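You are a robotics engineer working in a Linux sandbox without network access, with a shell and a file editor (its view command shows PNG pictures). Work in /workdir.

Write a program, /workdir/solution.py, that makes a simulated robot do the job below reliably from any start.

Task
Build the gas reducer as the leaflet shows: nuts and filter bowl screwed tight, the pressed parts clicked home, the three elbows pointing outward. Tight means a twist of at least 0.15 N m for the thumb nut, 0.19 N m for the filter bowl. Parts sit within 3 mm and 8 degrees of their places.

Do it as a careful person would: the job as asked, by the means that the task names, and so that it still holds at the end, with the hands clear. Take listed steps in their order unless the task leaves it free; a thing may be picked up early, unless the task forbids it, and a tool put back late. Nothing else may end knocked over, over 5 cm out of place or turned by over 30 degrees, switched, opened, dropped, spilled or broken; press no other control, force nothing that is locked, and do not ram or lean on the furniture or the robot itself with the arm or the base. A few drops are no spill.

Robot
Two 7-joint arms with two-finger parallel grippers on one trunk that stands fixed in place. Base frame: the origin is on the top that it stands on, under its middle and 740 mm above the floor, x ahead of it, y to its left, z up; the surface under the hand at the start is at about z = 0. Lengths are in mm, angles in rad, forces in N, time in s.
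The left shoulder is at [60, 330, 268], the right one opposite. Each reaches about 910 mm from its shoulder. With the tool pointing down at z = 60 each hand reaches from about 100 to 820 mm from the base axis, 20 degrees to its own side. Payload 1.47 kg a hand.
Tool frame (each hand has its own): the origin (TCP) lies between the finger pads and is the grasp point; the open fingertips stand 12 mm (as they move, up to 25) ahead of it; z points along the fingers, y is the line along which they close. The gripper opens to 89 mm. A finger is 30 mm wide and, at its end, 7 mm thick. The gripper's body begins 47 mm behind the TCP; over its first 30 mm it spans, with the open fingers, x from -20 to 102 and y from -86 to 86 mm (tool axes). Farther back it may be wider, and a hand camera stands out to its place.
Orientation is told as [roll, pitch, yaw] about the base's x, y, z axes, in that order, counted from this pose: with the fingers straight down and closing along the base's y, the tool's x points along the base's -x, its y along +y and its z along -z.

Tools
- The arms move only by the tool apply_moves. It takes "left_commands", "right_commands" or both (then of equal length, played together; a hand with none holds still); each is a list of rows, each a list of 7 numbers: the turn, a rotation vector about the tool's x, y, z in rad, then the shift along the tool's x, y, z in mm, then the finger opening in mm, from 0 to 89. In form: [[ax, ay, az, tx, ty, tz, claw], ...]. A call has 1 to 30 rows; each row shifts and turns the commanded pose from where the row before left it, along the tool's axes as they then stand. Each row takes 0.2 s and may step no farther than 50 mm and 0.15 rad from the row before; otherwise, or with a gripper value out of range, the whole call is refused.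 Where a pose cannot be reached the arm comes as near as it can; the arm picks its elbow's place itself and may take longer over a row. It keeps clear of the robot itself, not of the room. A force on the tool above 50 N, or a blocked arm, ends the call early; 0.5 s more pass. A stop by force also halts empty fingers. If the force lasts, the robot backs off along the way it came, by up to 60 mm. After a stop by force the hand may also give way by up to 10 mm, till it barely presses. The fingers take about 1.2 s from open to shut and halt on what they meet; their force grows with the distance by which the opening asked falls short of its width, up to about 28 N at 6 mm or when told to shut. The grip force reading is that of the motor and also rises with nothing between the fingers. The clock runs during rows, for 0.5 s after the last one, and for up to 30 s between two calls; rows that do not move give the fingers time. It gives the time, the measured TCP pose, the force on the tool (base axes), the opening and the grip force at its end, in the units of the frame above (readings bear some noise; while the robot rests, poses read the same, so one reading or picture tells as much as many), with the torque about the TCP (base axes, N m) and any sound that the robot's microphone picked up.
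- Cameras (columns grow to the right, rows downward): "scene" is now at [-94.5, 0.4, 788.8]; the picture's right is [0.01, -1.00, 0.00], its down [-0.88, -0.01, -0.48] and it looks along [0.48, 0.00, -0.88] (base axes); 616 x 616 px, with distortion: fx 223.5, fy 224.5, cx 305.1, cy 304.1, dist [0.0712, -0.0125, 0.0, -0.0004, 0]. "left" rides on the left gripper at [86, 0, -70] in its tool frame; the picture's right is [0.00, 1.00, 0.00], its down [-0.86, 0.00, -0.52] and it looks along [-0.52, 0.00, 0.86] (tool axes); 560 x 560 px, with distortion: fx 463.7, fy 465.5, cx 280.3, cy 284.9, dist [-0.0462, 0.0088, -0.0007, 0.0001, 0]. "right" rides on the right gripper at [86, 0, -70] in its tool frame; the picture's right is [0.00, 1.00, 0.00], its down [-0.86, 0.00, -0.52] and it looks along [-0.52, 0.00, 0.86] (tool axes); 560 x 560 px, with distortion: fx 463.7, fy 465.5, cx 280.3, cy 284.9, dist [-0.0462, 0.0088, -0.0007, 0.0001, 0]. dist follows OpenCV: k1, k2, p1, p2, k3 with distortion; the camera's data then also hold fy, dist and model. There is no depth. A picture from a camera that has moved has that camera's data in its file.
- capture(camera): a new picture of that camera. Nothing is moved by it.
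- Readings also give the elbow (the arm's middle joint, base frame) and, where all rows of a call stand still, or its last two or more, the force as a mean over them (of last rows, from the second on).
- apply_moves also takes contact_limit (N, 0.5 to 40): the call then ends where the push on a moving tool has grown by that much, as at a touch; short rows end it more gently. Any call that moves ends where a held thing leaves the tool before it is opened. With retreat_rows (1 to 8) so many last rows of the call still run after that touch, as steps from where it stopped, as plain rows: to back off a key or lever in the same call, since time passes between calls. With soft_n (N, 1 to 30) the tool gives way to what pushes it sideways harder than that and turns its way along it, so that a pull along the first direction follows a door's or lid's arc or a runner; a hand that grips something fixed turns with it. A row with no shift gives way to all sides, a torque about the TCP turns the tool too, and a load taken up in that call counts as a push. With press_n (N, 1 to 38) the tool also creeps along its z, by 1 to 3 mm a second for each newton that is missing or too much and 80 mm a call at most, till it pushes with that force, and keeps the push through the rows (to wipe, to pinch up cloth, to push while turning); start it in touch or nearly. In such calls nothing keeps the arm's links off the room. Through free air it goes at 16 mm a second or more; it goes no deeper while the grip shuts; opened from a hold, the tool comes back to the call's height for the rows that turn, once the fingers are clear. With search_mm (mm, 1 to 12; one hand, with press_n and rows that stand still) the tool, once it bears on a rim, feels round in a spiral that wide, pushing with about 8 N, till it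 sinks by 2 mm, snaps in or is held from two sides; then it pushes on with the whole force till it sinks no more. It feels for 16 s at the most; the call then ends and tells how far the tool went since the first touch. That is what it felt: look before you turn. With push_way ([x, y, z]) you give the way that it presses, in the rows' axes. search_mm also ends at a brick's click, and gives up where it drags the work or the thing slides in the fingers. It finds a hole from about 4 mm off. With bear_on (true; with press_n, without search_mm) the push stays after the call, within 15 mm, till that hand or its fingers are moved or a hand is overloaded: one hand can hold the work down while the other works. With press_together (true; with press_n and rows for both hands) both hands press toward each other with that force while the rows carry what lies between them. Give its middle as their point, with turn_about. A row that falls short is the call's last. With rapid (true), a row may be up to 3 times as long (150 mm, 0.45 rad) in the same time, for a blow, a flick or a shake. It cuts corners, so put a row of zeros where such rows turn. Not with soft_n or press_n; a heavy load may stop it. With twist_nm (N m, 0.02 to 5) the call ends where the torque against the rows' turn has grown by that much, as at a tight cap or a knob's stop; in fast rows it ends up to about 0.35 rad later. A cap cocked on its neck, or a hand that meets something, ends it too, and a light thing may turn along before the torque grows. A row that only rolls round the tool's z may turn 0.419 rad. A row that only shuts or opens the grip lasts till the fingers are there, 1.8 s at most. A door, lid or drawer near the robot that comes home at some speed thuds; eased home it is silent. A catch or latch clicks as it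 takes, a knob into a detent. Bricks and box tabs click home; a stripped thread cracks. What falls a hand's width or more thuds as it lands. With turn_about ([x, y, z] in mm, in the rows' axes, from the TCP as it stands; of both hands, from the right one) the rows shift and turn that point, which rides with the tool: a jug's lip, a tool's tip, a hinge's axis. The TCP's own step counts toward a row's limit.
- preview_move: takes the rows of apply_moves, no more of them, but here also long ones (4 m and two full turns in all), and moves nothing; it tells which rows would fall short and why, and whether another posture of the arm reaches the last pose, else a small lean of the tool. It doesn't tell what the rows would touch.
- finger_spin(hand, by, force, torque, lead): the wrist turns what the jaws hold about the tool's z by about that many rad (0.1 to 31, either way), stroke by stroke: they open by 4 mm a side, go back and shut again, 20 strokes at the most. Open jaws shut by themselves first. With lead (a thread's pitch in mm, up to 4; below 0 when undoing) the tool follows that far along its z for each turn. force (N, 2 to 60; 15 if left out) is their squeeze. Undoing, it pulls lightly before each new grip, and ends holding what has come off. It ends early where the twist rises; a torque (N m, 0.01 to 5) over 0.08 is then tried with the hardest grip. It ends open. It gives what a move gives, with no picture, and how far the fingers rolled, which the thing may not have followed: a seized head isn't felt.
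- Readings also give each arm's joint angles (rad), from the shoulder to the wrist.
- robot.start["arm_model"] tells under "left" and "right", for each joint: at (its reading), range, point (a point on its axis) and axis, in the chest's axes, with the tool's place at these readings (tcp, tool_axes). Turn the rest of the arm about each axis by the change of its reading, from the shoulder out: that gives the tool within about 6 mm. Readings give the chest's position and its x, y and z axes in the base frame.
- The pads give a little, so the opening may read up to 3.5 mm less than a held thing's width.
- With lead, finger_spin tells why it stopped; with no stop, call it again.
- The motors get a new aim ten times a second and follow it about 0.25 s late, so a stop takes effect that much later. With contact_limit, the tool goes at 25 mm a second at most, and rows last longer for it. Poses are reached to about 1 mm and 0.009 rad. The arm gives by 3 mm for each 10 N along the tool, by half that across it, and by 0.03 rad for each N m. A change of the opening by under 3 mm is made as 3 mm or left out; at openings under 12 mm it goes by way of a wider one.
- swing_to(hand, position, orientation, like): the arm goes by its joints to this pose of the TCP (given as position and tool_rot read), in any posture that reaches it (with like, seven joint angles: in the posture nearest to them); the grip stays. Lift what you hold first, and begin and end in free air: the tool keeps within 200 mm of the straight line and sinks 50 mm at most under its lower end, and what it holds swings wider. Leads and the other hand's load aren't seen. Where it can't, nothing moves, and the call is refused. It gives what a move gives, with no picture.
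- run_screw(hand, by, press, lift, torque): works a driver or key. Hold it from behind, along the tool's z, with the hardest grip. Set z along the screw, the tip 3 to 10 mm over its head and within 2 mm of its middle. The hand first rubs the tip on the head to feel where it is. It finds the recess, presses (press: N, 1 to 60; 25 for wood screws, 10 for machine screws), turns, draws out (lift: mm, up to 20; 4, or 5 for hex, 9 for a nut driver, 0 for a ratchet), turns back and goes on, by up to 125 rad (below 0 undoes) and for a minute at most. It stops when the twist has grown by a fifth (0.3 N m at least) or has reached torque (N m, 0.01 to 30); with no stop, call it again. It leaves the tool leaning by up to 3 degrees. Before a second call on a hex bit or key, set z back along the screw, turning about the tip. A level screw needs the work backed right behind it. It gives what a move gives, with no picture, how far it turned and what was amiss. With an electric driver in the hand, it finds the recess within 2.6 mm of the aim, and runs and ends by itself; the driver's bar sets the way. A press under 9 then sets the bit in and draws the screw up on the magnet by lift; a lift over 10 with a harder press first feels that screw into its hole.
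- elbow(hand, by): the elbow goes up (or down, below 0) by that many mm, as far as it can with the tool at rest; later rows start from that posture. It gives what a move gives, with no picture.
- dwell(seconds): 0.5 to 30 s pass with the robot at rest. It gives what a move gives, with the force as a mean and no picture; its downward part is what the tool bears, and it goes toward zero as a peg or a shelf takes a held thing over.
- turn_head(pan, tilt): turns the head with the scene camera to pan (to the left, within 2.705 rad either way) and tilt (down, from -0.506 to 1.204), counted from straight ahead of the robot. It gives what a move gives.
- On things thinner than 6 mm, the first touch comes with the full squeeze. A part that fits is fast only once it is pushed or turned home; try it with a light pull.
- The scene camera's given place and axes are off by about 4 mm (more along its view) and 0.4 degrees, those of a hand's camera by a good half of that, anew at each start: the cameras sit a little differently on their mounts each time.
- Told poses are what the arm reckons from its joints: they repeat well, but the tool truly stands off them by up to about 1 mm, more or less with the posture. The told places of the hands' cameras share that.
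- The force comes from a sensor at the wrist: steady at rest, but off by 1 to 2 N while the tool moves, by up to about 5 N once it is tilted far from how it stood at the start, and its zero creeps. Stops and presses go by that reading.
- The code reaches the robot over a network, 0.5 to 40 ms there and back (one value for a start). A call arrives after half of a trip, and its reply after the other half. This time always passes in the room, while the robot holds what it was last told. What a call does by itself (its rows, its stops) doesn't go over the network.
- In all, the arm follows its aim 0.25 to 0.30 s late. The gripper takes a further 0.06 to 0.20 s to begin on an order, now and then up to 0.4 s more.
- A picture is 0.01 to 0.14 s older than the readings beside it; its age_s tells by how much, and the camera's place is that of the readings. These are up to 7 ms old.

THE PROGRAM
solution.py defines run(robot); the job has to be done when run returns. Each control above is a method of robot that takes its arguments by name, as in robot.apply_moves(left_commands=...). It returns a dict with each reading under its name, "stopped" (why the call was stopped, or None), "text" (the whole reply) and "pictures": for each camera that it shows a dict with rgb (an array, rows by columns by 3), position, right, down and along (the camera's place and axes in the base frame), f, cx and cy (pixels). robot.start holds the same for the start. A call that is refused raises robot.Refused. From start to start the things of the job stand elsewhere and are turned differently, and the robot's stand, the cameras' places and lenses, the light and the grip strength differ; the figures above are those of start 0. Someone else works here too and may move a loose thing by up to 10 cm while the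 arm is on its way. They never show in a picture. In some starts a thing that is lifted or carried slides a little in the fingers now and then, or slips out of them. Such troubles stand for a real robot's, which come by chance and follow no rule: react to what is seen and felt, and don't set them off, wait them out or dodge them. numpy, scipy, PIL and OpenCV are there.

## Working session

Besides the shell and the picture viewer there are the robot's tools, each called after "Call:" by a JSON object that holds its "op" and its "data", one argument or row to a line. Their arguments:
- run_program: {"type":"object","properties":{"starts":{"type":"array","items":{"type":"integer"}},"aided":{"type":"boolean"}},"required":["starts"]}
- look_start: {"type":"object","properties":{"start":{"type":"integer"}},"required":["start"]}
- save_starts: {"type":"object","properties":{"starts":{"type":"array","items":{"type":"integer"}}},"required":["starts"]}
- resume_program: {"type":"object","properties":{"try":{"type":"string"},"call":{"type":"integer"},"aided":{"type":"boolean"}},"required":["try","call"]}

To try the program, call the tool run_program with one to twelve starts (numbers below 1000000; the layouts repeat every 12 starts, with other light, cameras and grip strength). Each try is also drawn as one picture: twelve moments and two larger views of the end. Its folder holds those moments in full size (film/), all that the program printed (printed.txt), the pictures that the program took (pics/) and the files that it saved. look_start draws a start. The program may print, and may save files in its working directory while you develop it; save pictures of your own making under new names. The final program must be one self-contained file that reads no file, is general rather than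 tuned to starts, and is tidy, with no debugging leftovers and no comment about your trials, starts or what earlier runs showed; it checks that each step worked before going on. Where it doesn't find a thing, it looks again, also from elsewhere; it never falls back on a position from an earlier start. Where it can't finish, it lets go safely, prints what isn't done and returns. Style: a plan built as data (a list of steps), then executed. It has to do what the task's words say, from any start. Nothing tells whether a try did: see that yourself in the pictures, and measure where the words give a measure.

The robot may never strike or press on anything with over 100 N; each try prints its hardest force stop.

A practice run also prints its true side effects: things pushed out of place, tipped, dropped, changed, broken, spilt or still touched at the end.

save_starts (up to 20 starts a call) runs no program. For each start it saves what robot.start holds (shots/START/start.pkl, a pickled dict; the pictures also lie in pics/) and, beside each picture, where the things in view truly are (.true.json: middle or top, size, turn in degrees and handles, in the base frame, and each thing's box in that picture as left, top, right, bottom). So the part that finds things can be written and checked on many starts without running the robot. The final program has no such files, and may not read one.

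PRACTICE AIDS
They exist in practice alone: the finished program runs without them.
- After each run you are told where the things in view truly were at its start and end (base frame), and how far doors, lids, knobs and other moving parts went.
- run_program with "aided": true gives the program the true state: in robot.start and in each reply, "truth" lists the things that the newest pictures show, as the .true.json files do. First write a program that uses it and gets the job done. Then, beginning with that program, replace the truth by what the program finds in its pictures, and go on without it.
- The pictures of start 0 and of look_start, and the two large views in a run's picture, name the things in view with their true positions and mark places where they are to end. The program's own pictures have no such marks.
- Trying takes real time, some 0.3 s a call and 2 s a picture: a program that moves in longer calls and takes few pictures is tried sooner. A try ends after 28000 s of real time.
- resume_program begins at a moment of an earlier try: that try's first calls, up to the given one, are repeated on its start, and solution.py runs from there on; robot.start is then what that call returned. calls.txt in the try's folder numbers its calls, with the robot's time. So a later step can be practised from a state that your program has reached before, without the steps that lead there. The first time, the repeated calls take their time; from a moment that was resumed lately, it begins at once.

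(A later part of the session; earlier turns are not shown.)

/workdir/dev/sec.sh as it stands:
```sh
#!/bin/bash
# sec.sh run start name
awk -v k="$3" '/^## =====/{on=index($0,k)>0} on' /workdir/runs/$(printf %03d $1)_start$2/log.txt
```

```bash
cd /workdir; cat dev/src/70_build.py
```

```text
# ---------------------------------------------------------------- building

class Job(Hands):
    """The actions that the plan is made of."""

    def __init__(self, robot):
        super().__init__(robot)
        self.last_seen = None  # where to begin looking for the part in work
        self.astray = None  # that part, if it has just been seen to lie otherwise than it should

    @property
    def clicked(self):
        """Whether the part in work has been heard to snap home."""
        return any(arm.clicks for arm in self.arms)

    def prepare(self):
        self.find_fixtures()
        views = [view for arm in self.arms for view in self.calibrate(arm)]
        guesses = [self.fixtures[LEAFLET].shifted((x, y, 0)) for x in (-8, 4) for y in (-12, 0, 12)]
        found = best_fit(fit(LEAFLET, guess, views, (10, 10, 0, 0, 0, 0.03), (25, 15, 8, 4, 2)) for guess in guesses)
        dbg('leaflet', found.pose.p, found.pose.p - self.fixtures[LEAFLET].p, round(found.score, 2), round(found.shown))
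        if found.score > 0.42 and found.shown > 400:
            self.fixtures[LEAFLET] = found.pose
        self.survey(self.body((-60, 0, 0)), 380, lambda: not any(map(self.lacking, KINDS)))

    def sight_body(self, arm, view):
        """Corrects the body's place as this camera sees it from here."""
        others = self.assembly() + ([(arm.load.kind.shape, arm.pose @ arm.load.pose)] if arm.load else [])
        found = fit(BODY, self.body, [view], (2, 2, 0.7, 0, 0, 0.01), (8, 5, 3, 2), others)
        dbg('body', found.pose.p, round(found.pose.yaw, 4), round(found.score, 2), round(found.shown))
        if found.score > 0.35 and found.shown > 400:
            self.fixtures[BODY] = found.pose

    def top_near(self, step):
        """The height of the tallest thing over which the step's part comes down."""
        tops = [step.mouth]
        for shape, pose in [(BODY, Pose())] + [(done.kind.shape, pose) for done, pose in self.built.items()]:
            points = pose(shape.balls[:, :3])
            tops += list(points[np.linalg.norm(points[:, :2] - step.place, axis=1) < step.kind.shape.radius + 8, 2])
        return max(tops)

    def aims(self, step, pose):
        """The priced poses in which a part that now lies like this may be let go, the rise over them and the tilts."""
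        kind = step.kind
        if "point" in step.then:
            turns = [(abs(yaw) + bool(yaw), yaw) for yaw in np.arange(-3, 4) / 3]
        else:
            turns = [(0, yaw + (0 if kind.folds else pose.yaw)) for yaw in yaws(kind.folds or 24)]
        height = step.seat + step.proud
        if pose.axis[2] < 0.9:
            height = max(height, step.mouth - 5)
        goals = [(price, self.body @ step.at(height, yaw)) for price, yaw in turns]
        return goals, max(self.top_near(step) + 16, TRAVEL_HEIGHT) - height, (0.0,) if kind in UPRIGHT_ONLY else TILTS

    def held_at(self, arm):
        """Where the held part's underside is, in the body's frame."""
        if not arm.load:
            raise Trouble("the part left the fingers on its way in")
        return (self.body.inv @ arm.pose @ arm.load.pose).p

    def insert(self, step, move):
        """Brings the held part over its place and feels it in."""
        arm, wanted, rest = move.arm, self.body.inv @ move.goal, step.seat + step.proud
        for _ in range(3):
            self.sight_body(arm, self.bring(arm, self.body @ wanted, move.rise))
            tool = self.body @ wanted @ arm.load.pose.inv
            if room_to_open(tool, arm.width, 0, self.things()) < -0.5:
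                raise Trouble(f"the {step.kind.name} sits askew in the fingers")
            arm.line(tool.raised(move.rise - 2))
            arm.line(tool.raised(self.top_near(step) + 3 - wanted.p[2]), step=10, rest=2)
            stopped = arm.feel(tool.raised(rest - 3.5 - wanted.p[2]))
            dbg('touch', stopped, (self.body.inv @ arm.pose @ arm.load.pose).p - step.at(rest).p if arm.load else None)
            for leeway in (step.leeway, 1.3, 1.3):
                before = self.held_at(arm)[2]
                if not stopped or before < rest + leeway or step.snug:
                    break
                reply = arm.send(arm.still(4), press_n=6, search_mm=4, push_way=(-arm.pose.R[2]).tolist())
                dbg('search', (self.body.inv @ arm.pose @ arm.load.pose).p - step.at(rest).p if arm.load else None, str(reply['stopped'])[28:90])
                if self.held_at(arm)[2] > before - 2:
                    break
            for force in (5, 10, 15, 20, 25, 30, 35) if step.snug else ():
                if step.seat < self.held_at(arm)[2] < step.mouth + 1 - force / 8 and not arm.clicks:
                    arm.push(force)
                    dbg('pushed', force, (self.body.inv @ arm.pose @ arm.load.pose).p - step.at(rest).p if arm.load else None, arm.force, arm.clicks)
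            entered = self.held_at(arm)[2] < max(rest + 1.5, rest + step.leeway, step.mouth - 3)
            arm.relax()
            dbg('relaxed', (self.body.inv @ arm.pose @ arm.load.pose).p - step.at(rest).p if arm.load else None, arm.force - arm.unloaded)
            if norm(self.held_at(arm)[:2] - step.place) < (5 if arm.pose.axis[2] < -0.99 else 8) and entered:
                return
            self.carry(arm, straight(arm.aim, Pose((*arm.aim.p[:2], tool.p[2] + move.rise), arm.aim.R), step=10))
        raise Trouble(f"the {step.kind.name} does not go in")

    def measure(self, step, views, yaw):
        """The fit, in the body's frame, of the part that should stand at its place with about this yaw."""
        shape, spin = step.kind.shape, 0.1 * bool(step.kind.folds)
        others = [(BODY, Pose())] + [(done.kind.shape, pose) for done, pose in self.built.items() if done is not step]

        def best(guesses, shift=0.3, tilt=0.015):
            return best_fit(fit(shape, guess, views, (shift, shift, 1.5, tilt, tilt, spin), (7, 5, 3, 2), others,
                                pivot=shape.middle * EZ) for guess in guesses)

        if spin:
            turns = yaw + np.arange(-5, 6) * 0.07
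            yaw = best(flat_pose(*step.place, step.seat + step.proud / 2, angle) for angle in turns).pose.yaw
        upright = [flat_pose(*step.place, height, yaw) for height in np.arange(step.seat, step.seat + step.proud + 6, 2.5)]
        found = best(upright)
        if found.score < 0.6:
            leaning = [pose.turned(toward(way) * 0.18, pose.p) for pose in upright[::2] for way in yaws(6)]
            askew = best(upright + leaning * (len(views) > 1), 1.5, 0.08)
            found = askew if askew.score > found.score + 0.06 else found
        dbg('measure', len(views), found.pose.p - step.at(step.seat).p, found.pose.axis[:2] * 57.3, 'yaw', round(wrap(found.pose.yaw - step.yaw) * 57.3, 1), round(found.score, 2), round(found.shown))
        return found

    def examine(self, arm, step):
        """Makes sure that the step's part stands in its place, looking from other sides where in doubt."""
        pose, view, views = self.built[step], arm.look(), []
        for turned in (None, 1.6, -3.2):
            if turned:
                top = self.body(step.at(max(pose.p[2] + 2 * step.kind.shape.half[2], step.mouth) + 2).p)
                view = self.watch(top, 200, along=[arm.pose.yaw + turned], arms=[arm]) or view
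            self.sight_body(arm, view)
            views.append(view.within(self.body))
            found = self.measure(step, views, pose.yaw)
            if found.score > step.plain and step.admits(found.pose):
                self.built[step] = found.pose
                return
        del self.built[step]
        if found.score > step.plain:
            self.astray = Part(step.kind, self.body @ found.pose, whole=False, view=view)
            self.loose.append(self.astray)
            raise Trouble(f"the {step.kind.name} stands askew")
        raise Trouble(f"the {step.kind.name} does not show in its place")

    def fetch(self, step):
        """Finds the step's part and takes it in a grip that suits its place, laying it differently first if need be."""
        aims = partial(self.aims, step)
        for laid in range(7):
            part, self.astray = self.astray or self.seek(step.kind, self.last_seen), None
            self.last_seen = part.middle
            for arm in self.busy:
                if arm.drift > 1.3:
                    self.park(arm)
            move = self.choose(part, *aims(part.pose), easy=laid < 2)
            detour = None if move else self.detour(part, aims)
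            move = move or detour or self.choose(part, *aims(part.pose))
            if not move:
                self.nudge_clear(part)
            elif not self.pick(part, move):
                self.astray = part
            elif detour:
                self.last_seen = move.goal.p
                self.set_down(move.arm, move.goal)
            else:
                return move
        raise Trouble(f"no grip was found for the {step.kind.name}")

    def set_in(self, step):
        move = self.fetch(step)
        for arm in self.arms:
            arm.clicks = 0
        try:
            self.insert(step, move)
            left_at = self.let_go(move.arm).pose
        except Trouble as trouble:
            if move.arm.load or norm((move.arm.pose.p - move.goal.p)[:2]) > 40:
                raise
            print(f"{step.kind.name}: {trouble} over its place")
            left_at = move.goal
            move.arm.rise(max(3.0, move.goal.p[2] + move.rise + 35 - move.arm.pose.p[2]))
            move.arm.grip(move.grasp.pinch.width + 29)
        self.built[step] = self.body.inv @ left_at
        self.examine(move.arm, step)

    def attend(self, step, sweeps):
        """Stands over the handiest of the sweeps, given in the body's frame, and looks at the body from there."""
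        arm, sweep = self.stand_over(sweeps, step, self.body)
        self.sight_body(arm, arm.look())
        arm.grip(sweep.opening)
        return arm, sweep

    def straddle(self, step, sweeps):
        """Lowers the open fingers round the step's part, to the start of the handiest of the sweeps."""
        arm, sweep = self.attend(step, sweeps)
        tool = self.body @ sweep.tools[0]
        arm.line(tool.raised(30))
        if arm.line(tool, rest=2, contact_limit=5)["stopped"]:
            raise Trouble(f"the fingers met something beside the {step.kind.name}")
        return arm, sweep

    def turnings(self, step):
        """Ways to turn an elbow in its port outward, wholly or in part."""
        height, error = self.built[step].p[2], wrap(self.built[step].yaw - step.yaw)
        shares = (0, 0.3, 0.5, 0.7) if abs(error) > 0.4 else (0,)
        for pinch, yaw, aside, left in itertools.product(step.kind.pinches[:2], yaws(2), (0, 6, -6, 10, -10), shares):
            hold = grasp_at(Pose(), pinch, yaw, 0.0, aside).tool
            yield Sweep([step.at(height, angle) @ hold for angle in np.linspace(error, error * left, 8)],
                        pinch.width + 7, 6 * left + abs(aside) / 10 + 2 * step.kind.pinches.index(pinch))

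    def point(self, step):
        """Turns an elbow in its port till it points outward."""
        for _ in range(6):
            if abs(wrap(self.built[step].yaw - step.yaw)) < (0.13 if self.clicked else 0.05):
                return
            if self.clicked:
                break
            arm, sweep = self.straddle(step, self.turnings(step))
            arm.grip(sweep.opening - 11)
            arm.send(arm.rows(through([arm.aim] + [self.body @ tool for tool in sweep.tools[1:]])) + arm.still(2))
            arm.load = Part(step.kind, sweep.tools[0].inv @ self.built.pop(step))
            self.built[step] = self.body.inv @ self.let_go(arm).pose
            self.examine(arm, step)
        raise Trouble(f"the {step.kind.name} does not turn to point outward")

    def press(self, step):
        """Presses on the part's top with the shut fingers, harder and harder, till it clicks."""
        if self.clicked:
            return
        top = self.built[step]((0, 0, 2 * step.kind.shape.half[2])) + EZ * tip_reach(0)
        to_go = max(0.5, self.built[step].p[2] - step.seat)
        arm, sweep = self.attend(step, [Sweep([Pose(top - EZ * down, attitude(yaw)) for down in (0, to_go)], 0)
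                                        for yaw in yaws(16)])
        tool = self.body @ sweep.tools[0]
        arm.line(tool.raised(6), step=15, rest=2)
        arm.feel(tool.raised(-5))
        dbg('top', round(self.body.inv(arm.pose.p)[2] - tip_reach(0) - 2 * step.kind.shape.half[2] - step.seat, 2))
        for force in (12, 18, 24, 29, 34, 38, 38):
            if not arm.clicks:
                arm.push(force)
                dbg('pressed', force, round(self.body.inv(arm.pose.p)[2] - tip_reach(0) - 2 * step.kind.shape.half[2] - step.seat, 2), arm.force, arm.clicks)
        if arm.clicks:
            arm.push(15)
        arm.relax()
        arm.line(tool.raised(25), step=10, rest=2)
        arm.grip(50)
        self.examine(arm, step)
        if not arm.clicks:
            raise Trouble(f"the {step.kind.name} did not click")

    def screw(self, step):
        """Runs a nut or the bowl down its thread and tightens it."""
        pinch, height = step.kind.pinches[0], self.built[step].p[2]
        to_go, tight = height - step.seat, 0
        arm, sweep = self.straddle(step, [Sweep([grasp.tool, grasp.tool.raised(-to_go)], pinch.width + 9)
                                          for grasp in grasps([pinch], step.at(height), [0.0])])
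        seated = sweep.tools[-1]
        for _ in range(6):
            reply = arm.note(self.robot.finger_spin(hand=arm.side, by=25, force=20, lead=step.pitch,
                                                    torque=step.torque * TORQUE_MARGIN))
            dbg('spun', self.body.inv(arm.pose.p) - seated.p, reply.get('fingers rolled'), reply['stopped'])
            to_go = max(0.0, to_go - step.pitch * reply["fingers rolled"] / (2 * np.pi))
            tight = tight + 1 if "torque" in (reply["stopped"] or "") else 0
            if tight == 2:
                break
            arm.line(self.body @ seated.raised(to_go), rest=2)
        arm.rise(50, rest=3)
        self.examine(arm, step)
        if tight < 2 or self.built[step].p[2] > step.seat + 2.2:
            raise Trouble(f"the {step.kind.name} did not come tight on its seat")

    def recover(self):
        """Frees the hands after something has gone wrong."""
        for arm in self.busy:
            self.last_seen = arm.pose.p * (1, 1, 0)
            self.withdraw(arm)
            if arm.load:
                self.put_aside(arm)

    def carry_out(self, step):
        """Does one step of the plan, trying again where it can; tells whether it is done."""
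        self.last_seen, self.tried = self.body(step.at(0).p), []
        for attempt in range(ATTEMPTS):
            try:
                dbg('=====', step.kind.name)
                if attempt:
                    self.recover()
                for arm in self.busy:
                    if arm.drift > 1.3 or attempt > 2:
                        self.park(arm)
                if step not in self.built:
                    self.set_in(step)
                for action in step.then:
                    getattr(self, action)(step)
                return True
            except (Trouble, self.robot.Refused) as trouble:
                print(f"{step.kind.name}: {trouble}")
                self.upset.add(step.kind)
        return False

    def stand_back(self):
        for action in (self.recover, *(lambda arm=arm: self.park(arm) for arm in self.busy)):
            try:
                action()
            except (Trouble, self.robot.Refused) as trouble:
                print(trouble)


def run(robot):
    job, to_do = Job(robot), list(PLAN)
    try:
        job.prepare()
        while to_do and job.carry_out(to_do[0]):
            to_do.pop(0)
    except (Trouble, robot.Refused) as trouble:
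        print(trouble)
    job.stand_back()
    print("Not done: " + ", ".join(step.kind.name for step in to_do) if to_do else "The gas reducer is built.")
```

```bash
cd /workdir; cat dev/src/45_plan.py; cat dev/src/40_motion.py
```

```text
# ---------------------------------------------------------------- the plan

@dataclass(eq=False)
class Step:
    """A part, its place on the body and what is done to it once it is set in. Heights are those of its underside."""
    kind: Kind
    place: tuple
    mouth: float  # where it first meets its guide on the way down
    seat: float  # where it is home
    proud: float = 0.0  # how far above its seat it stands when it is only set in
    snug: bool = False  # whether it has to be pushed even so far
    leeway: float = 1.3  # how much too high it may be felt without a search for the way in
    plain: float = 0.48  # the share of its edges that has to show for it to count as there
    then: tuple = ()
    yaw: float = 0.0
    pitch: float = 0.0
    torque: float = 0.0

    def at(self, height, yaw=0.0):
        return flat_pose(*self.place, height, self.yaw + yaw)

    def admits(self, pose):
        """Whether a part in this pose is set in as it should be."""
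        off, folds = pose.p - self.at(self.seat).p, 0 if "point" in self.then else self.kind.folds
        twist = abs(wrap(pose.yaw - self.yaw, 2 * np.pi / folds)) * self.kind.shape.radius if folds else 0
        return (norm(off[:2]) < 2.5 and -3 < off[2] < self.proud + 2.8 + 2 * self.snug and twist < 3
                and pose.axis[2] > np.cos(0.12))


ATTEMPTS = 6  # at each step
TORQUE_MARGIN = 1.5
UPRIGHT_ONLY = (PIN, COVER, NUT, CAP)  # set in with the fingers straight down
IN_PORT = dict(mouth=PORT_TOP, seat=PORT_TOP - 9, proud=1.5)

PLAN = [
    Step(BUNG, INLET_PORT, **IN_PORT, snug=True, then=("press",)),
    Step(SENSOR, SENSOR_PORT, **IN_PORT, then=("press",)),
    Step(PIN, VALVE_SEAT, mouth=35.7, seat=30.1, plain=0.6),
    Step(LEVER, FORKS, mouth=52.2, seat=45.4, yaw=np.pi / 2),
    Step(DIAPHRAGM, (0, 0), mouth=RIM_TOP, seat=53.75),
    Step(SPRING, (0, 0), mouth=75.75, seat=57.75),
    Step(SPRING_SEAT, (0, 0), mouth=87.45, seat=82.45),
    Step(COVER, (0, 0), mouth=72.0, seat=59.2),
    *(Step(NUT, stud, mouth=72.0, seat=65.5, proud=5.8, leeway=-3, then=("screw",), pitch=1.0, torque=0.15)
      for stud in STUDS),
    Step(CAP, (0, 0), mouth=112.2, seat=103.1, proud=1.7, then=("press",)),
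    Step(ELEMENT, FILTER_POST, mouth=75.5, seat=37.8),
    Step(MAGNET, FILTER_POST, mouth=75.5, seat=63.8),
    Step(BOWL, FILTER_POST, mouth=37.8, seat=32.0, proud=4.3, leeway=4, then=("screw",), pitch=1.5, torque=0.19),
    Step(GAS_ELBOW, GAS_PORT, **IN_PORT, then=("point", "press"), yaw=np.pi),
    *(Step(WATER_ELBOW, port, **IN_PORT, then=("point", "press"), yaw=-np.pi / 2) for port in WATER_PORTS),
]


# ---------------------------------------------------------------- the hand and what it must not meet

TRAVEL_HEIGHT = 62.0  # over the tallest loose part, wherever it may have been put
SWING_HEIGHT = 240.0  # from here up the arm may go by its joints


class Trouble(Exception):
    """A step did not go as meant; it may be tried again."""


def tip_reach(opening):
    """How far the fingertips stand ahead of the TCP."""
    return float(np.sqrt(55.0 ** 2 - (opening / 2 - 9) ** 2) - 30.0)


@lru_cache(maxsize=64)
def hand_balls(opening):
    """Balls (x, y, z, radius) in the tool frame that outline the hand."""
    tip, half = tip_reach(opening), opening / 2
    balls = []
    for side in (-1, 1):
        balls += [(x, side * (half + 3.3), tip - back, 3.4)
                  for x in np.linspace(-11.8, 11.8, 7) for back in (3.2, 7, 12, 19, 27, 36)]
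        balls += [(x, side * (half + 9.8), tip - back, 3.3) for x in (-7, 0, 7) for back in (12, 17, 23, 30, 37)]
        balls += [(x, side * (half + 11), tip - 47, 7) for x in (-9, 0, 9)]
        balls += [(0, side * (half + out), tip - back, 9) for out, back in ((24, 61), (40, 71), (32, 86))]
    balls += [(0, y, z, r) for z, r, wide in ((-70, 24, 29), (-95, 31, 22), (-125, 38, 10)) for y in (-wide, 0, wide)]
    balls += [(-44, y, z, 15) for y in (-7, 7) for z in (-92, -110)]
    balls += [(95, 0, -85, 20), (72, 0, -102, 12), (52, 0, -115, 12)]
    balls += [(0, 0, -160, 46), (0, 0, -200, 51), (0, 0, -242, 54)]
    return np.array(balls, float)


def placed(balls, *poses):
    return np.vstack([np.c_[pose(balls[:, :3]), balls[:, 3]] for pose in poses])


def clearance(balls, things, enough=20.0):
    """The least gap between the balls and any of the (shape, pose) pairs, counted up to enough."""
    gap = enough
    for shape, pose in things:
        local = (balls[:, :3] - pose.p) @ pose.R
        near = (np.abs(local - shape.middle) - shape.half).max(1) < balls[:, 3] + gap
        if near.any():
            distances, _ = shape.tree.query(local[near], distance_upper_bound=balls[near, 3].max() + gap)
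            gap = min(gap, float((distances - balls[near, 3]).min()))
    return gap


def lowest(balls):
    return float((balls[:, 2] - balls[:, 3]).min())


# ---------------------------------------------------------------- arms

def straight(a, b, step=45.0, angle=0.14):
    """Poses from a (left out) to b, each within one row of the one before."""
    about = rotvec(a.R.T @ b.R)
    count = int(max(1, np.ceil(norm(b.p - a.p) / step), np.ceil(norm(about) / angle)))
    return [Pose(a.p + (b.p - a.p) * t, a.R @ turn(about * t)) for t in np.arange(1, count + 1) / count]


def through(poses, **limits):
    return [pose for a, b in zip(poses, poses[1:]) for pose in straight(a, b, **limits)]


class Chain:
    """The arm's kinematics. Like the arm itself, it follows a path with the least joint motion."""

    def __init__(self, model, chest):
        self.zero = np.array(model["at"], float)
        self.range = np.array(model["range"], float)
        self.points = chest(model["point"])
        self.axes = unit(np.array(model["axis"], float) @ chest.R.T)
        self.tool = chest @ Pose(model["tcp"], np.array(model["tool_axes"]).T)
        self.foot = self.points[0] * (1, 1, 0)
        self.neighbour = SHOULDER_ZONE, Pose(self.foot * (1, -1, 0))

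    def forward(self, q):
        R, t = np.eye(3), np.zeros(3)
        points, axes = np.empty((7, 3)), np.empty((7, 3))
        for i in range(7):
            points[i], axes[i] = R @ self.points[i] + t, R @ self.axes[i]
            R = R @ turn(self.axes[i] * (q[i] - self.zero[i]))
            t = points[i] - R @ self.points[i]
        return Pose(t, R) @ self.tool, points, axes

    def solve(self, q, goal, tidy=0):
        """Joints near q that reach the goal; for the first tidy rounds the elbow is also drawn upright."""
        for i in range(tidy + 12):
            tool, points, axes = self.forward(q)
            error = np.r_[(goal.p - tool.p) / 1000, cv2.Rodrigues(goal.R @ tool.R.T)[0].ravel()]
            if i >= tidy and norm(error) < 3e-4:
                return q
            J = np.r_[np.cross(axes, tool.p - points).T / 1000, axes.T]
            wish = -0.3 * q * (0, 0, 1, 0, 0, 0, 0) * (i < tidy)
            step = wish + J.T @ np.linalg.solve(J @ J.T + 1e-5 * np.eye(6), error - J @ wish)
            q = q + step * min(1.0, 0.5 / max(norm(step), 1e-9))
        return None

    def slack(self, q):
        """How far the joints are from their limits, the arm from stretched, and the wrist from over the shoulder."""
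        wrist = self.forward(q)[1][5] - self.foot
        return min(*(q - self.range[:, 0]), *(self.range[:, 1] - q), q[3] - 0.45, (norm(wrist[:2]) - 100) / 300)

    @staticmethod
    def sprawl(q):
        """How far the elbow lies over to one side, from 0 for upright to 1 for level."""
        return abs(np.sin(q[1]) * np.sin(q[2]))

    def follow(self, q, poses):
        """The joints along a path, or None where it runs into a limit."""
        track, least = [], min(0.04, self.slack(q) - 0.005)
        for pose in poses:
            before, q = q, self.solve(q, pose)
            if q is None or np.abs(q - before).max() > 0.7 or self.slack(q) < least:
                return None
            track.append(q)
        return track

    def keeps_clear(self, track, things):
        balls = []
        for q in track:
            elbow, wrist, flange = self.forward(q)[1][[3, 5, 6]]
            balls += [(*point, 72) for point in np.linspace(elbow, wrist, 5)] + [(*flange, 55)]
        return lowest(np.array(balls)) > 15 and clearance(np.array(balls), things, 6) > 5

    def upright(self, pose):
        """The joints that give the pose with the elbow up, if any do."""
        q = vec(heading(pose((0, 0, -190)) - self.foot), 0.2, 0, 2.0, 0, 1.0, self.polar(pose)[5] - np.pi)
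        q[[0, 6]] *= self.axes[0, 2], -self.axes[0, 2]
        return self.solve(q, pose, tidy=8)

    def reaches(self, pose, things):
        out = pose((0, 0, -190)) - self.foot
        if not 150 < norm(out[:2]) < 730 or clearance(placed(hand_balls(50), pose), [self.neighbour], 3) < 2:
            return False
        q = self.upright(pose)
        return q is not None and self.slack(q) > 0.06 and self.keeps_clear([q], things)

    def polar(self, pose):
        """Radius, bearing and height about the arm's foot; then the tool's lean and roll from that bearing."""
        out = pose.p - self.foot
        bearing = heading(out)
        R = turn(-EZ * bearing) @ pose.R
        lean = swing(-EZ, R[:, 2])
        roll = Pose(R=lean.T @ R).yaw % (2 * np.pi)
        return vec(norm(out[:2]), bearing, out[2], *rotvec(lean)[:2], roll)

    def from_polar(self, values):
        radius, bearing, height, lean_x, lean_y, roll = values
        B = turn(EZ * bearing)
        return Pose(self.foot + B @ vec(radius, 0, height), B @ turn((lean_x, lean_y, 0)) @ attitude(roll))

    def crowding(self, poses):
        """By how much the hand comes nearer to the other arm or to the head's pole than the robot likes."""
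        palms = np.array([pose((15, 0, -90))[:2] for pose in poses])
        posts = ((self.foot[:2] * (1, -1), 215), (np.zeros(2), 150))
        return np.array([max(0.0, room - np.linalg.norm(palms - post, axis=1).min()) for post, room in posts])

    def arcs(self, start, goal, laps):
        """Ways round the arm's foot from start to goal, the low and short ones first."""
        a, b = self.polar(start), self.polar(goal)
        b[5] += 2 * np.pi * laps
        courses = [[a, b]]
        for rise in (0, 50, 110, 200):
            over_a, over_b = a.copy(), b.copy()
            over_a[2] = over_b[2] = max(a[2], b[2]) + rise
            ring = [np.r_[340, over_a[1:]], np.r_[340, over_b[1:]]]
            courses += [[a, over_a, over_b, b], [a, *ring, b], [a, over_a, *ring, over_b, b]]
        for stations in courses:
            poses = [start]
            for u, v in zip(stations, stations[1:]):
                d = v - u
                length = norm((d[0], d[1] * max(u[0], v[0]), d[2]))
                count = int(np.ceil(max(length / 44, norm((d[3], d[4], d[5] + d[1])) / 0.125) - 0.01))
                poses += [self.from_polar(u + d * (i + 1) / count) for i in range(count)]
            yield through(poses) or [goal]


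class Arm:
    def __init__(self, robot, side):
        self.robot, self.side = robot, side
        start = robot.start
        chest = Pose(start["chest position"], np.array(start["chest axes"]).T)
        self.chain = Chain(start["arm_model"][side], chest)
        self.sign = float(np.sign(self.chain.foot[1]))
        self.mount = Mount()
        self.load = None  # the part in the fingers, with its pose in the tool frame
        self.clicks = 0
        self.trail = []  # the last way travelled
        self.note(start)
        self.unloaded = self.force  # the force reading before the last touch
        self.claw = min(89.0, self.width)

    def note(self, reply):
        def read(name):
            return np.array(reply[f"{self.side}_{name}"], float)
        self.pose = Pose(read("position"), Rotation.from_euler("xyz", read("tool_rot")).as_matrix() @ DOWN)
        self.q, self.force, self.width = read("joint angles"), read("wrist_force"), float(read("grip_width"))
        self.aim = self.pose  # the commanded pose, from which rows count
        self.clicks += any(sound in reply["text"].partition("heard:")[2].partition("\n")[0] for sound in ("snap", "click"))
        if "left the tool" in (reply.get("stopped") or ""):
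            self.load = None
        return reply

    def rows(self, poses):
        steps = [a.inv @ b for a, b in zip([self.aim] + poses, poses)]
        return [[*map(float, rotvec(step.R)), *map(float, step.p), float(self.claw)] for step in steps]

    def send(self, rows, **options):
        for i in range(0, len(rows), 30):
            aim, batch = self.aim, rows[i:i + 30]
            for row in batch:
                aim = aim @ Pose(row[3:6], turn(row[:3]))
            reply = self.note(self.robot.apply_moves(**{f"{self.side}_commands": batch}, **options))
            if reply["stopped"] or "out of reach" in reply["text"]:
                break
            if np.any([row[:6] for row in batch[-2:]]):
                self.aim = aim
        return reply

    def still(self, count):
        return [[0.0] * 6 + [float(self.claw)]] * count

    def line(self, goal, step=45.0, rest=0, **options):
        return self.send(self.rows(straight(self.aim, goal, step)) + self.still(rest), **options)

    def rise(self, by, rest=0):
        return self.line(self.aim.raised(by), step=15, rest=rest)

    def feel(self, goal):
        """Creeps toward the goal and tells whether a touch stopped it."""
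        self.unloaded = self.force
        return bool(self.line(goal, step=1.2, contact_limit=3)["stopped"])

    def push(self, force):
        """Presses down. The arm gives outward under load, so the push is aimed a little toward its foot."""
        way = unit(0.3 * unit((self.chain.foot - self.pose.p) * (1, 1, 0)) - EZ)
        return self.send(self.still(8), press_n=force, push_way=(way @ self.pose.R).tolist())

    def relax(self):
        """Gives way till the tool bears no more than it did before the touch."""
        for _ in range(6):
            if norm(self.force - self.unloaded) > 1.6:
                self.line(self.aim.shifted((self.force - self.unloaded) * (0.2, 0.2, 0.36)), rest=3)

    def grip(self, opening):
        self.claw = float(np.clip(opening, 0, 89))
        return self.send(self.still(3))

    def look(self):
        picture = self.robot.capture(camera=self.side)["pictures"][self.side]
        return View(picture, self.mount, self.pose, self.width)

    def links(self, with_hand=True):
        """The arm as a row of (shape, pose) pairs."""
        joints = np.vstack([self.chain.forward(self.q)[1][[1, 2, 3, 5, 6]], self.pose((0, 0, -60))])
        joints = joints if with_hand else joints[:3]
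        points = np.r_[joints, spread(joints[:-1], joints[1:], 60)[0]]
        return [(ARM_FOOT, Pose(self.chain.foot))] + [(ARM_LINK, Pose(point)) for point in points]

    def outline(self):
        balls = np.vstack([hand_balls(opening) for opening in {round(self.width), round(max(self.width, self.claw))}])
        return np.r_[balls, placed(self.load.kind.shape.balls, self.load.pose)] if self.load else balls

    def permits(self, *legs):
        """Asks the robot whether it would keep clear of itself on these legs of a path."""
        legs = [leg for leg in legs if leg]
        stride = sum(map(len, legs)) // (30 - len(legs)) + 1
        poses = [pose for leg in legs for pose in leg[::-stride][::-1]]
        try:
            reply = self.robot.preview_move(**{f"{self.side}_commands": self.rows(poses)})
        except self.robot.Refused:
            return False
        return "fall short" not in reply["text"]

    def routes(self, goal, things, then=(), start=None, outline=None):
        """Clear ways to the goal, each with its straight sequel through the poses in then and the last joints."""
        pose, q = start or (self.aim, self.q)
        outline = self.outline() if outline is None else outline
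        ends, things = placed(outline, pose, goal), [*things, self.chain.neighbour]
        room, height = clearance(ends, things, 16) - 1.5, min(lowest(ends) - 2, TRAVEL_HEIGHT)
        onward, crowding = through([goal, *then]), self.chain.crowding([pose, goal]) + 4
        roll = self.chain.polar(goal)[5] - self.chain.polar(pose)[5]
        for laps in (0, -np.sign(roll)):
            for path in self.chain.arcs(pose, goal, laps):
                if (self.chain.crowding(path) > crowding).any():
                    continue
                swept = placed(outline, *through([pose] + path, step=14))
                if lowest(swept) < height or clearance(swept, things, room + 0.1) < room:
                    continue
                track = self.chain.follow(q, path + onward)
                if track and self.chain.keeps_clear(track[::-2], things):
                    yield path, onward, track[-1]
                elif laps:
                    break

    def route(self, goal, things, then=(), tries=12):
        ways = itertools.islice(self.routes(goal, things, then), tries)
        return next((path for path, onward, _ in ways if self.permits(path, onward)), None)

    def travel(self, path, rest=2):
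        self.trail = [self.aim] + path
        reply = self.send(self.rows(path) + self.still(rest))
        if reply["stopped"]:
            raise Trouble(f"the {self.side} arm was stopped: {reply['stopped']}")
        if norm(self.pose.p - path[-1].p) > 12 or norm(rotvec(self.pose.R.T @ path[-1].R)) > 0.08:
            raise Trouble(f"the {self.side} arm fell short")

    def way_back(self, things):
        """The end of the last way travelled, backward, as far as it is clear."""
        if not self.trail:
            return []
        here = int(np.argmin([norm(pose.p - self.aim.p) + 200 * norm(pose.R - self.aim.R) for pose in self.trail]))
        lift, outline = max(0.0, self.aim.p[2] - self.trail[here].p[2]), self.outline()
        path, self.trail = through([self.aim] + [pose.raised(lift) for pose in self.trail[here::-1][:10]]), []
        return list(itertools.takewhile(lambda pose: clearance(placed(outline, pose), things) > 10
                                        and lowest(placed(outline, pose)) > TRAVEL_HEIGHT - 10, path))

    def way_out(self, things):
        """A short straight way toward the open room ahead of the arm."""
        ahead, outline = unit(vec(400, 0.6 * self.chain.foot[1], 350) - self.aim.p), self.outline()
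        room = clearance(placed(outline, self.aim), things, 10) - 1
        for way in (ahead, unit(ahead + EZ), EX, EZ):
            path = straight(self.aim, self.aim.shifted(90 * way), 15)
            if clearance(placed(outline, *path), things, 10) > room and self.permits(path):
                return path
        return []

    @property
    def drift(self):
        """How far the joints have strayed from the posture with the elbow up and the wrist bent down."""
        like = self.chain.upright(self.pose)
        return 0.0 if like is None else np.abs(like - self.q)[:3].max() + 2 * (self.q[5] < -0.3)

    def swing(self, goal):
        """Goes by its joints to the goal and into that posture, if the robot finds a way."""
        angles = Rotation.from_matrix(goal.R @ DOWN).as_euler("xyz")
        with suppress(self.robot.Refused):
            self.note(self.robot.swing_to(hand=self.side, position=goal.p.tolist(), orientation=angles.tolist(),
                                          like=self.chain.upright(goal).tolist()))
```

```bash
cd /workdir; ls runs/037_start94; sed -n 680,702p runs/037_start94/calls.txt | cut -c1-330; cat dev/harness.py; cat dev/brief.sh; cat dev/mkstate.py
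```

```text
calls.txt
film
film.png
log.txt
pics
printed.txt
shots.pkl
solution.py
state.pkl
680 1856.5 s capture
681 1859.2 s apply_moves
682 1860.6 s apply_moves
683 1860.8 s preview_move
684 1867.3 s apply_moves
685 1868.9 s apply_moves
686 1868.9 s capture
687 1869.8 s apply_moves
688 1871.2 s apply_moves
689 1877.7 s apply_moves
690 1880.6 s apply_moves
691 1881.2 s apply_moves
692 1881.8 s apply_moves
693 1882.3 s apply_moves
694 1883.0 s apply_moves
695 1883.5 s apply_moves
696 1884.1 s apply_moves
697 1884.7 s apply_moves
698 1885.6 s apply_moves
699 1888.3 s apply_moves
700 1888.3 s capture
701 1889.0 s preview_move
702 1892.6 s apply_moves


# ================= development harness (not part of the final program)
import pickle as _pk, time as _tm, sys as _sys
np.set_printoptions(precision=2, suppress=True, linewidth=170)
class _Tap:
    def __init__(s, robot):
        s._r = robot; s.start = robot.start; s.Refused = robot.Refused; s.n = 0; s.shots = []; s.f = open('log.txt', 'w'); s.truth = {}; s.t0=_tm.time(); s.wait=0
    def __getattr__(s, name):
        fn = getattr(s._r, name)
        def call(**kw):
            short = {k: (v if not k.endswith('commands') else (len(v), np.round(np.sum(v, 0)[:6], 2).tolist(), v[-1][6])) for k, v in kw.items()}
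            t=_tm.time()
            try: r = fn(**kw)
            except s.Refused as e:
                s.f.write(f'REFUSED {name} {short} {e}\n'); raise
            finally: s.wait+=_tm.time()-t
            s.n += 1
            h = kw.get('hand') or next((k[:-9] for k in kw if k.endswith('_commands')), None)
            extra = [l for l in r['text'].split('\n') if not l.startswith(('left_', 'right_', 'time', 'chest', 'head', 'left joints', 'right joints'))]
            st = ''
            if h and h + '_position' in r:
                st = ' '.join(str(r[h + '_' + k]).replace(' ', '') for k in ('position', 'tool_rot', 'wrist_force', 'moment', 'grip_width', 'grip_force')) + ' q' + str(np.round(r[h + '_joint angles'], 1).tolist()).replace(' ', '')
            if name == 'capture': st = f'#{len(s.shots)}'; extra = []; s.shots.append(dict(n=s.n, cam=kw['camera'], truth=r.get('truth')))
            s.f.write(f"{s.n} t{r.get('time')} {name} {str(short).replace(' ','').replace('_commands','')} -> {st} {' | '.join(extra)}\n"); s.f.flush()
            return r
        return call
_TAP = None
_look = Arm.look
def _look2(self):
    v = _look(self); v.index = len(_TAP.shots) - 1; v.truth = _TAP.shots[-1]['truth']
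    _TAP.shots[-1].update(tool=(self.pose.p, self.pose.R), opening=self.width, q=self.q, mount=(self.mount.error.p, self.mount.error.R), by=_sys._getframe(1).f_code.co_name)
    return v
Arm.look = _look2
_prepare = Job.prepare
def _prepare2(self):
    _prepare(self); P = lambda p: (p.p, p.R)
    _pk.dump(dict(start={k: v for k, v in self.robot.start.items() if k != 'pictures'}, outline=self.outline, fixtures={n: P(self.fixtures[s]) for n, s in (('BODY', BODY), ('BLOCK', BLOCK), ('LEAFLET', LEAFLET)) if s in self.fixtures},
                  loose=[(p.kind.name, P(p.pose), p.whole) for p in self.loose]), open('state.pkl', 'wb'))
Job.prepare = _prepare2
_print = print
def print(*a, quiet=False, sep=" "):
    if _TAP: _TAP.f.write('## ' + ' '.join(map(str, a)) + '\n'); _TAP.f.flush()
    if not quiet: _print(*a, sep=sep)
def dbg(*a): print(*a, quiet=True)
_inner = run
def run(robot):
    global _TAP
    _TAP = _Tap(robot)
    try: _inner(_TAP)
    finally:
        _pk.dump(_TAP.shots, open('shots.pkl', 'wb')); print(f'real {_tm.time()-_TAP.t0:.0f}s, in calls {_TAP.wait:.0f}s, pictures {len(_TAP.shots)}')
#!/bin/bash
# brief.sh run start name [from-line [count]]: only the notes of a part's section
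/workdir/dev/sec.sh "$1" "$2" "$3" | awk '/^[0-9]+ /{n=$1} /^##/{print n, substr($0,4,210)}' | grep -v '^[0-9]* \(body\|hold\|relaxed\|pushed\|pressed\)' | tail -n +${4:-1} | head -${5:-60}
import pickle,sys,numpy as np
n,s=map(int,sys.argv[1:3]); d=f'/workdir/runs/{n:03d}_start{s}'; S=pickle.load(open(d+'/state.pkl','rb')); sh=pickle.load(open(d+'/shots.pkl','rb'))
M={x['cam']:x['mount'] for x in sh if 'mount' in x}
P=lambda p:f'Pose({np.array(p[0]).tolist()},{np.array(p[1]).tolist()})'
print('def restore(robot, built):\n    job = Job(robot)')
print(f'    job.outline = np.array({S["outline"].tolist()}, np.float32)')
print('    job.fixtures = {'+','.join(f'{k}:{P(v)}' for k,v in S['fixtures'].items())+'}')
for i,h in enumerate(('left','right')): print(f'    job.arms[{i}].mount.error = {P(M[h])}')
print('    KN = {k.name: k for k in KINDS}')
print('    job.loose = ['+','.join(f'Part(KN["{k}"],{P(p)},{{KN["{k}"]:1.}},{w})' for k,p,w in S['loose'])+']')
print('    job.loose = [p for p in job.loose if any(s.kind is p.kind for s in PLAN[built:])]')
print('    job.built = {s: s.at(s.seat) for s in PLAN[:built]}\n    return job')
```

```bash
cd /workdir; cat dev/src/30_models.py
```

```text
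# ---------------------------------------------------------------- what stands on the table

# The body's frame: origin on the table under the middle of its rim, x toward the leaflet, y toward the filter.
STUDS = [(38.8, 38.8), (-38.8, -38.8), (-38.8, 38.8), (38.8, -38.8)]
INLET_PORT, SENSOR_PORT, GAS_PORT = (71.75, 18.8), (71.75, -17.0), (-71.7, 0.0)
WATER_PORTS = [(21.9, -79.6), (-21.9, -79.6)]
VALVE_SEAT, FORKS, FILTER_POST = (0.0, 16.9), (0.0, -12.0), (0.0, 87.4)
PLATE_TOP, PORT_TOP, RIM_TOP = 6.4, 40.8, 58.5

BODY = Shape(
    brick("blue", -91.5, 91.5, -111.4, 121.3, 0, PLATE_TOP),
    *(rod("grey", 8, PLATE_TOP, 12, x, y, drawn=False) for x in (-79, 79) for y in (-99, 109)),
    rod("grey", 44, PLATE_TOP, 29.5, drawn=False),
    lathe("grey", [(0, 30), (47.65, 30), (47.65, RIM_TOP), (38.2, RIM_TOP), (36.7, 57), (36.7, 53.75),
                   (30.7, 53.75), (30.7, 30.1), (0, 30.1)]),
    *(rod("grey", 10.35, PLATE_TOP, RIM_TOP, *stud) for stud in STUDS),
    *(rod("grey", 2.9, RIM_TOP, 72, *stud, bevel=1) for stud in STUDS),
    *(brick("grey", 7.05 * side, 12.9 * side, -19.9, -4.1, 30.1, 45.8, drawn=False) for side in (-1, 1)),
    *(brick("grey", 7.05 * side, 12.9 * side, y, y + 3.4, 45.8, 52.6) for side in (-1, 1) for y in (-19.9, -7.5)),
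    lathe("brass", [(11.85, 30.1), (11.85, 35.7), (7.7, 35.7), (6.45, 34.2), (6.45, 30.1)], *VALVE_SEAT),
    *(lathe("grey", [(11.15, 29), (11.15, PORT_TOP), (7.15, PORT_TOP), (5.85, 39.2), (5.85, 29)], *port)
      for port in (INLET_PORT, SENSOR_PORT, GAS_PORT, *WATER_PORTS)),
    *(brick("grey", *sides, PLATE_TOP, 29, drawn=False) for sides in
      ((-34.35, 34.35, -91.5, -35), (-83.2, -35, -12.7, 12.7), (35, 84.7, -30.9, 30.9), (-18.4, 18.4, 35, 87.4))),
    brick("brass", -8, 8, 107, 119, 10, 26, drawn=False),
    rod("grey", 20.95, PLATE_TOP, 32, *FILTER_POST),
    rod("brass", 14.6, 32, 37.8, *FILTER_POST, bevel=1),
    rod("grey", 3.75, 37.8, 75.5, *FILTER_POST, bevel=1.3),
    spacing=3)

BLOCK_TOP = 14.0
BLOCK_HOLES = [(25.8, 0), (-25.8, 0), (25.8, 57.3), (-25.8, 57.3), (-25.8, -57.3)]
BLOCK = Shape(brick("slate", -51.6, 51.6, -90, 90, 0, BLOCK_TOP),
              *(lathe("slate", [(8, BLOCK_TOP), (5.85, BLOCK_TOP), (5.85, 5)], *hole) for hole in BLOCK_HOLES),
              spacing=3)

LEAFLET = Shape(wedge("white", 0, 150, 210, 0, 262), spacing=7)

ARM_FOOT = Shape(rod("white", 66, 0, 15), rod("white", 52, 15, 200), rod("white", 95, 200, 330),
                 brick("white", -95, 0, -25, 25, 0, 60), spacing=6)
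# The robot keeps its hands out of these two: the room round each arm's foot, and round the other arm's shoulder.
FOOT_ZONE = Shape(*ARM_FOOT.pieces[::3], rod("white", 68, 100, 330),
                  lathe("white", [(50, 0), (62, 17), (69.5, 35), (71.5, 52), (71.5, 86), (68, 108), (60, 125)], 13, 0),
                  spacing=3)
SHOULDER_ZONE = Shape(lathe("white", [(68, 170), (112, 215), (112, 320), (68, 365)]), spacing=6)
ARM_LINK = Shape(lathe("white", [(80 * np.sin(a), -80 * np.cos(a)) for a in yaws(12)[:7]], sides=12), spacing=15)
HEAD_POLE = Shape(rod("grey", 51, 0, 60), rod("slate", 34, 60, 85), brick("slate", -35, 74, -27, 27, 85, 120),
                  rod("slate", 26, 0, 420).at(Pose((5, 0, 110), turn(EY * -0.35))), spacing=5)

ALONG_X, ALONG_Y = turn(EY * np.pi / 2), turn(EX * np.pi / 2)


def stem(colour):
    return lathe(colour, [(0, 0), (4.3, 0), (5.4, 1.1), (5.4, 9)])


def elbow(colour, barb):
    return Shape(stem(colour), rod(colour, 9.1, 9, 32.9, bevel=2.2),
                 rod(colour, barb, 6, 30.2, bevel=0.8).at(Pose((0, 0, 22.8), ALONG_X)))


@dataclass
class Pinch:
    """Where the pads may close on a part: round its middle, along way (or any way across a round part)."""
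    middle: tuple
    width: float
    depth: float  # how far the pads may reach past the middle
    way: tuple = None
    aside: float = 0.0  # how far from the pads' centre line the part is to sit
    squeeze: float = 8.0  # by how much the opening asked falls short of the width


@dataclass(eq=False)
class Kind:
    """A sort of part. Its frame is that of the assembly: z up, origin in the middle of the underside."""
    name: str
    shape: Shape
    pinches: list
    folds: int = 0  # how often it looks the same in one turn about z; 0 for a round part
    lies: bool = False  # whether it is likelier to lie than to stand
    reversible: bool = False  # whether either end may be up

    @cached_property
    def makeshifts(self):
        """Further pinches for a part that has fallen into a tight place: end to end, and with the pads' edges."""
        half = self.shape.half[2]
        ends = [] if self.lies else [Pinch((self.pinches[0].middle[0], 0, half), 2 * half, 3, (0, 0, 1))]
        return ends + [replace(pinch, aside=aside) for aside in (6, 11) for pinch in self.pinches[:1] + ends]

    @cached_property
    def rests(self):
        """The turns in which it can lie on a table, one for each steady side."""
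        planes = ConvexHull(self.shape.corners).equations
        centre = self.shape.weight_centre
        heights = -planes @ np.r_[centre, 1]
        feet = centre + planes[:, :3] * heights[:, None]
        steady = (np.c_[feet, np.ones(len(feet))] @ planes.T).max(1) < 0.01
        downs = []
        for down in planes[steady, :3][np.argsort(heights[steady])]:
            if self.folds != 1:
                down = turn(EZ * (wrap(heading(down), 2 * np.pi / (self.folds or 1e6)) - heading(down))) @ down
            if all(angle_between(down, other) > 0.5 for other in downs) and not (self.reversible and down[2] > 0.5):
                downs.append(down)
        return [swing(down, -EZ) if down[2] < 0.9999 else DOWN for down in downs]

    def rest_like(self, R):
        """The one of those turns that has about the same side up as R."""
        if self.folds == 1:
            return min(self.rests, key=lambda rest: norm(rest[2] - R[2]))
        rest = min(self.rests, key=lambda rest: abs(rest[2, 2] - R[2, 2]))
        return rest @ turn(EZ * (heading(rest[2]) - heading(R[2]))) if abs(rest[2, 2]) < 0.99 else rest

    def turned_over(self, pose):
        return pose.turned(pose.R[:, 0] * np.pi, pose(self.shape.middle))

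    def usual(self, rest):
        return abs(rest[2, 2]) < 0.3 and abs(rest[2, 0]) < (0.5 if self.folds else 2) if self.lies else rest[2, 2] > 0.99


BUNG = Kind("inlet bung", Shape(stem("yellow"), rod("yellow", 8.75, 9, 24, bevel=1)),
            [Pinch((0, 0, 21), 17.5, 6.5, squeeze=17.5), Pinch((0, 0, 12), 24, 6, (0, 0, 1))], lies=True)
SENSOR = Kind("temperature sensor",
              Shape(stem("brass"), rod("brass", 8.6, 9, 15), rod("green", 7.8, 15, 34.8, bevel=1.2)),
              [Pinch((0, 0, 27), 15.6, 6.5), Pinch((0, 0, 17.4), 34.8, 6, (0, 0, 1))], lies=True)
PIN = Kind("valve pin", Shape(rod("black", 5.3, 0, 1.7), rod("brass", 5.85, 1.7, 14.3, bevel=0.8)),
           [Pinch((0, 0, 11), 11.7, 3.8), Pinch((0, 0, 11), 11.7, 3.8, aside=4.6)])
LEVER = Kind("valve lever", Shape(brick("orange", -7.8, 35.8, -5.2, 5.2, 0, 7.45),
                                  rod("grey", 2.15, -13.6, 13.6).at(Pose((0, 0, 2.6), ALONG_Y))),
             [Pinch((24, 0, 4.5), 10.2, 3.3, (0, 1, 0)), Pinch((14.05, 0, 4.5), 43.9, 3.3, (1, 0, 0))], folds=1)
DIAPHRAGM = Kind("diaphragm", Shape(lathe("red", [(0, 0), (35.75, 0), (35.75, 2.2), (21.6, 2.2)]),
                                    rod("grey", 21.6, 2.2, 4), rod("grey", 8.35, 4, 22, bevel=1.5)),
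                 [Pinch((0, 0, 15), 16.7, 7)])
SPRING = Kind("main spring", Shape(coil("blue", 9.3, 12.1, 29.7)), [Pinch((0, 0, 21), 24.3, 9)], reversible=True)
SPRING_SEAT = Kind("spring seat", Shape(rod("brass", 7.8, 0, 5), rod("brass", 12.4, 5, 14, bevel=1.1)),
                   [Pinch((0, 0, 10), 24.9, 4.5)])
COVER = Kind("cover", Shape(lathe("grey", [(0, 0), (46.8, 0), (46.8, 6.3), (31.7, 6.3), (18.6, 17), (18.6, 43),
                                           (17.6, 44), (0, 44)]), rod("brass", 6.8, 44, 53, bevel=1),
                            *(tube("grey", 3.45, 10.2, 0, 6.3, *stud) for stud in STUDS),
                            *(wedge("grey", -45, -18, 1.3, 6.3, 22).at(flat_pose(0, 0, 0, yaw)) for yaw in yaws(4))),
             [Pinch((0, 0, 33), 37.4, 12, way) for way in ((1, 1, 0), (1, -1, 0))], folds=4)
NUT = Kind("thumb nut", Shape(lathe("brass", [(3.25, 6), (3.25, 0.9), (4.05, 0), (6.4, 0), (6.4, 3), (10, 3),
                                              (10, 12.25), (9.2, 13.2), (3.25, 13.2), (3.25, 6)])),
           [Pinch((0, 0, 9), 20.1, 4.8)])
CAP = Kind("adjuster cap", Shape(lathe("red", [(0, 9), (7.2, 9), (7.2, 0), (10.3, 0), (10.3, 11.9), (9, 13.2),
                                               (0, 13.2)])), [Pinch((0, 0, 8), 20.7, 5.5)])
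ELEMENT = Kind("filter element", Shape(tube("steel", 4.6, 11.8, 0, 1.5), lathe("bronze", [(11.5, 1.5), (11.5, 24.5)]),
                                       tube("steel", 4.6, 11.8, 24.5, 26)),
               [Pinch((0, 0, 18), 23.8, 8)], reversible=True)
MAGNET = Kind("ring magnet", Shape(tube("black", 4.6, 10.4, 0, 10)), [Pinch((0, 0, 6), 20.7, 4.3)], reversible=True)
BOWL = Kind("filter bowl", Shape(lathe("brass", [(0, 46), (15.2, 46), (15.2, 0), (18.75, 0), (18.75, 48.1),
                                                 (16.85, 50), (0, 50)])),
            [Pinch((0, 0, 37), 37.5, 12), Pinch((0, 0, 25), 50, 6, (0, 0, 1))], lies=True)
ELBOW_PINCHES = [Pinch((0, 0, 24), 18.2, 10, (0, 1, 0)), Pinch((10.55, 0, 23.5), 39.3, 7, (1, 0, 0)),
                 Pinch((0, 0, 16.45), 32.9, 6, (0, 0, 1))]
GAS_ELBOW = Kind("gas elbow", elbow("brass", 5.35), ELBOW_PINCHES, folds=1, lies=True)
WATER_ELBOW = Kind("water elbow", elbow("black", 6.65), ELBOW_PINCHES, folds=1, lies=True)
KINDS = (BUNG, SENSOR, PIN, LEVER, DIAPHRAGM, SPRING, SPRING_SEAT, COVER, NUT, CAP, ELEMENT, MAGNET, BOWL,
         GAS_ELBOW, WATER_ELBOW)
```

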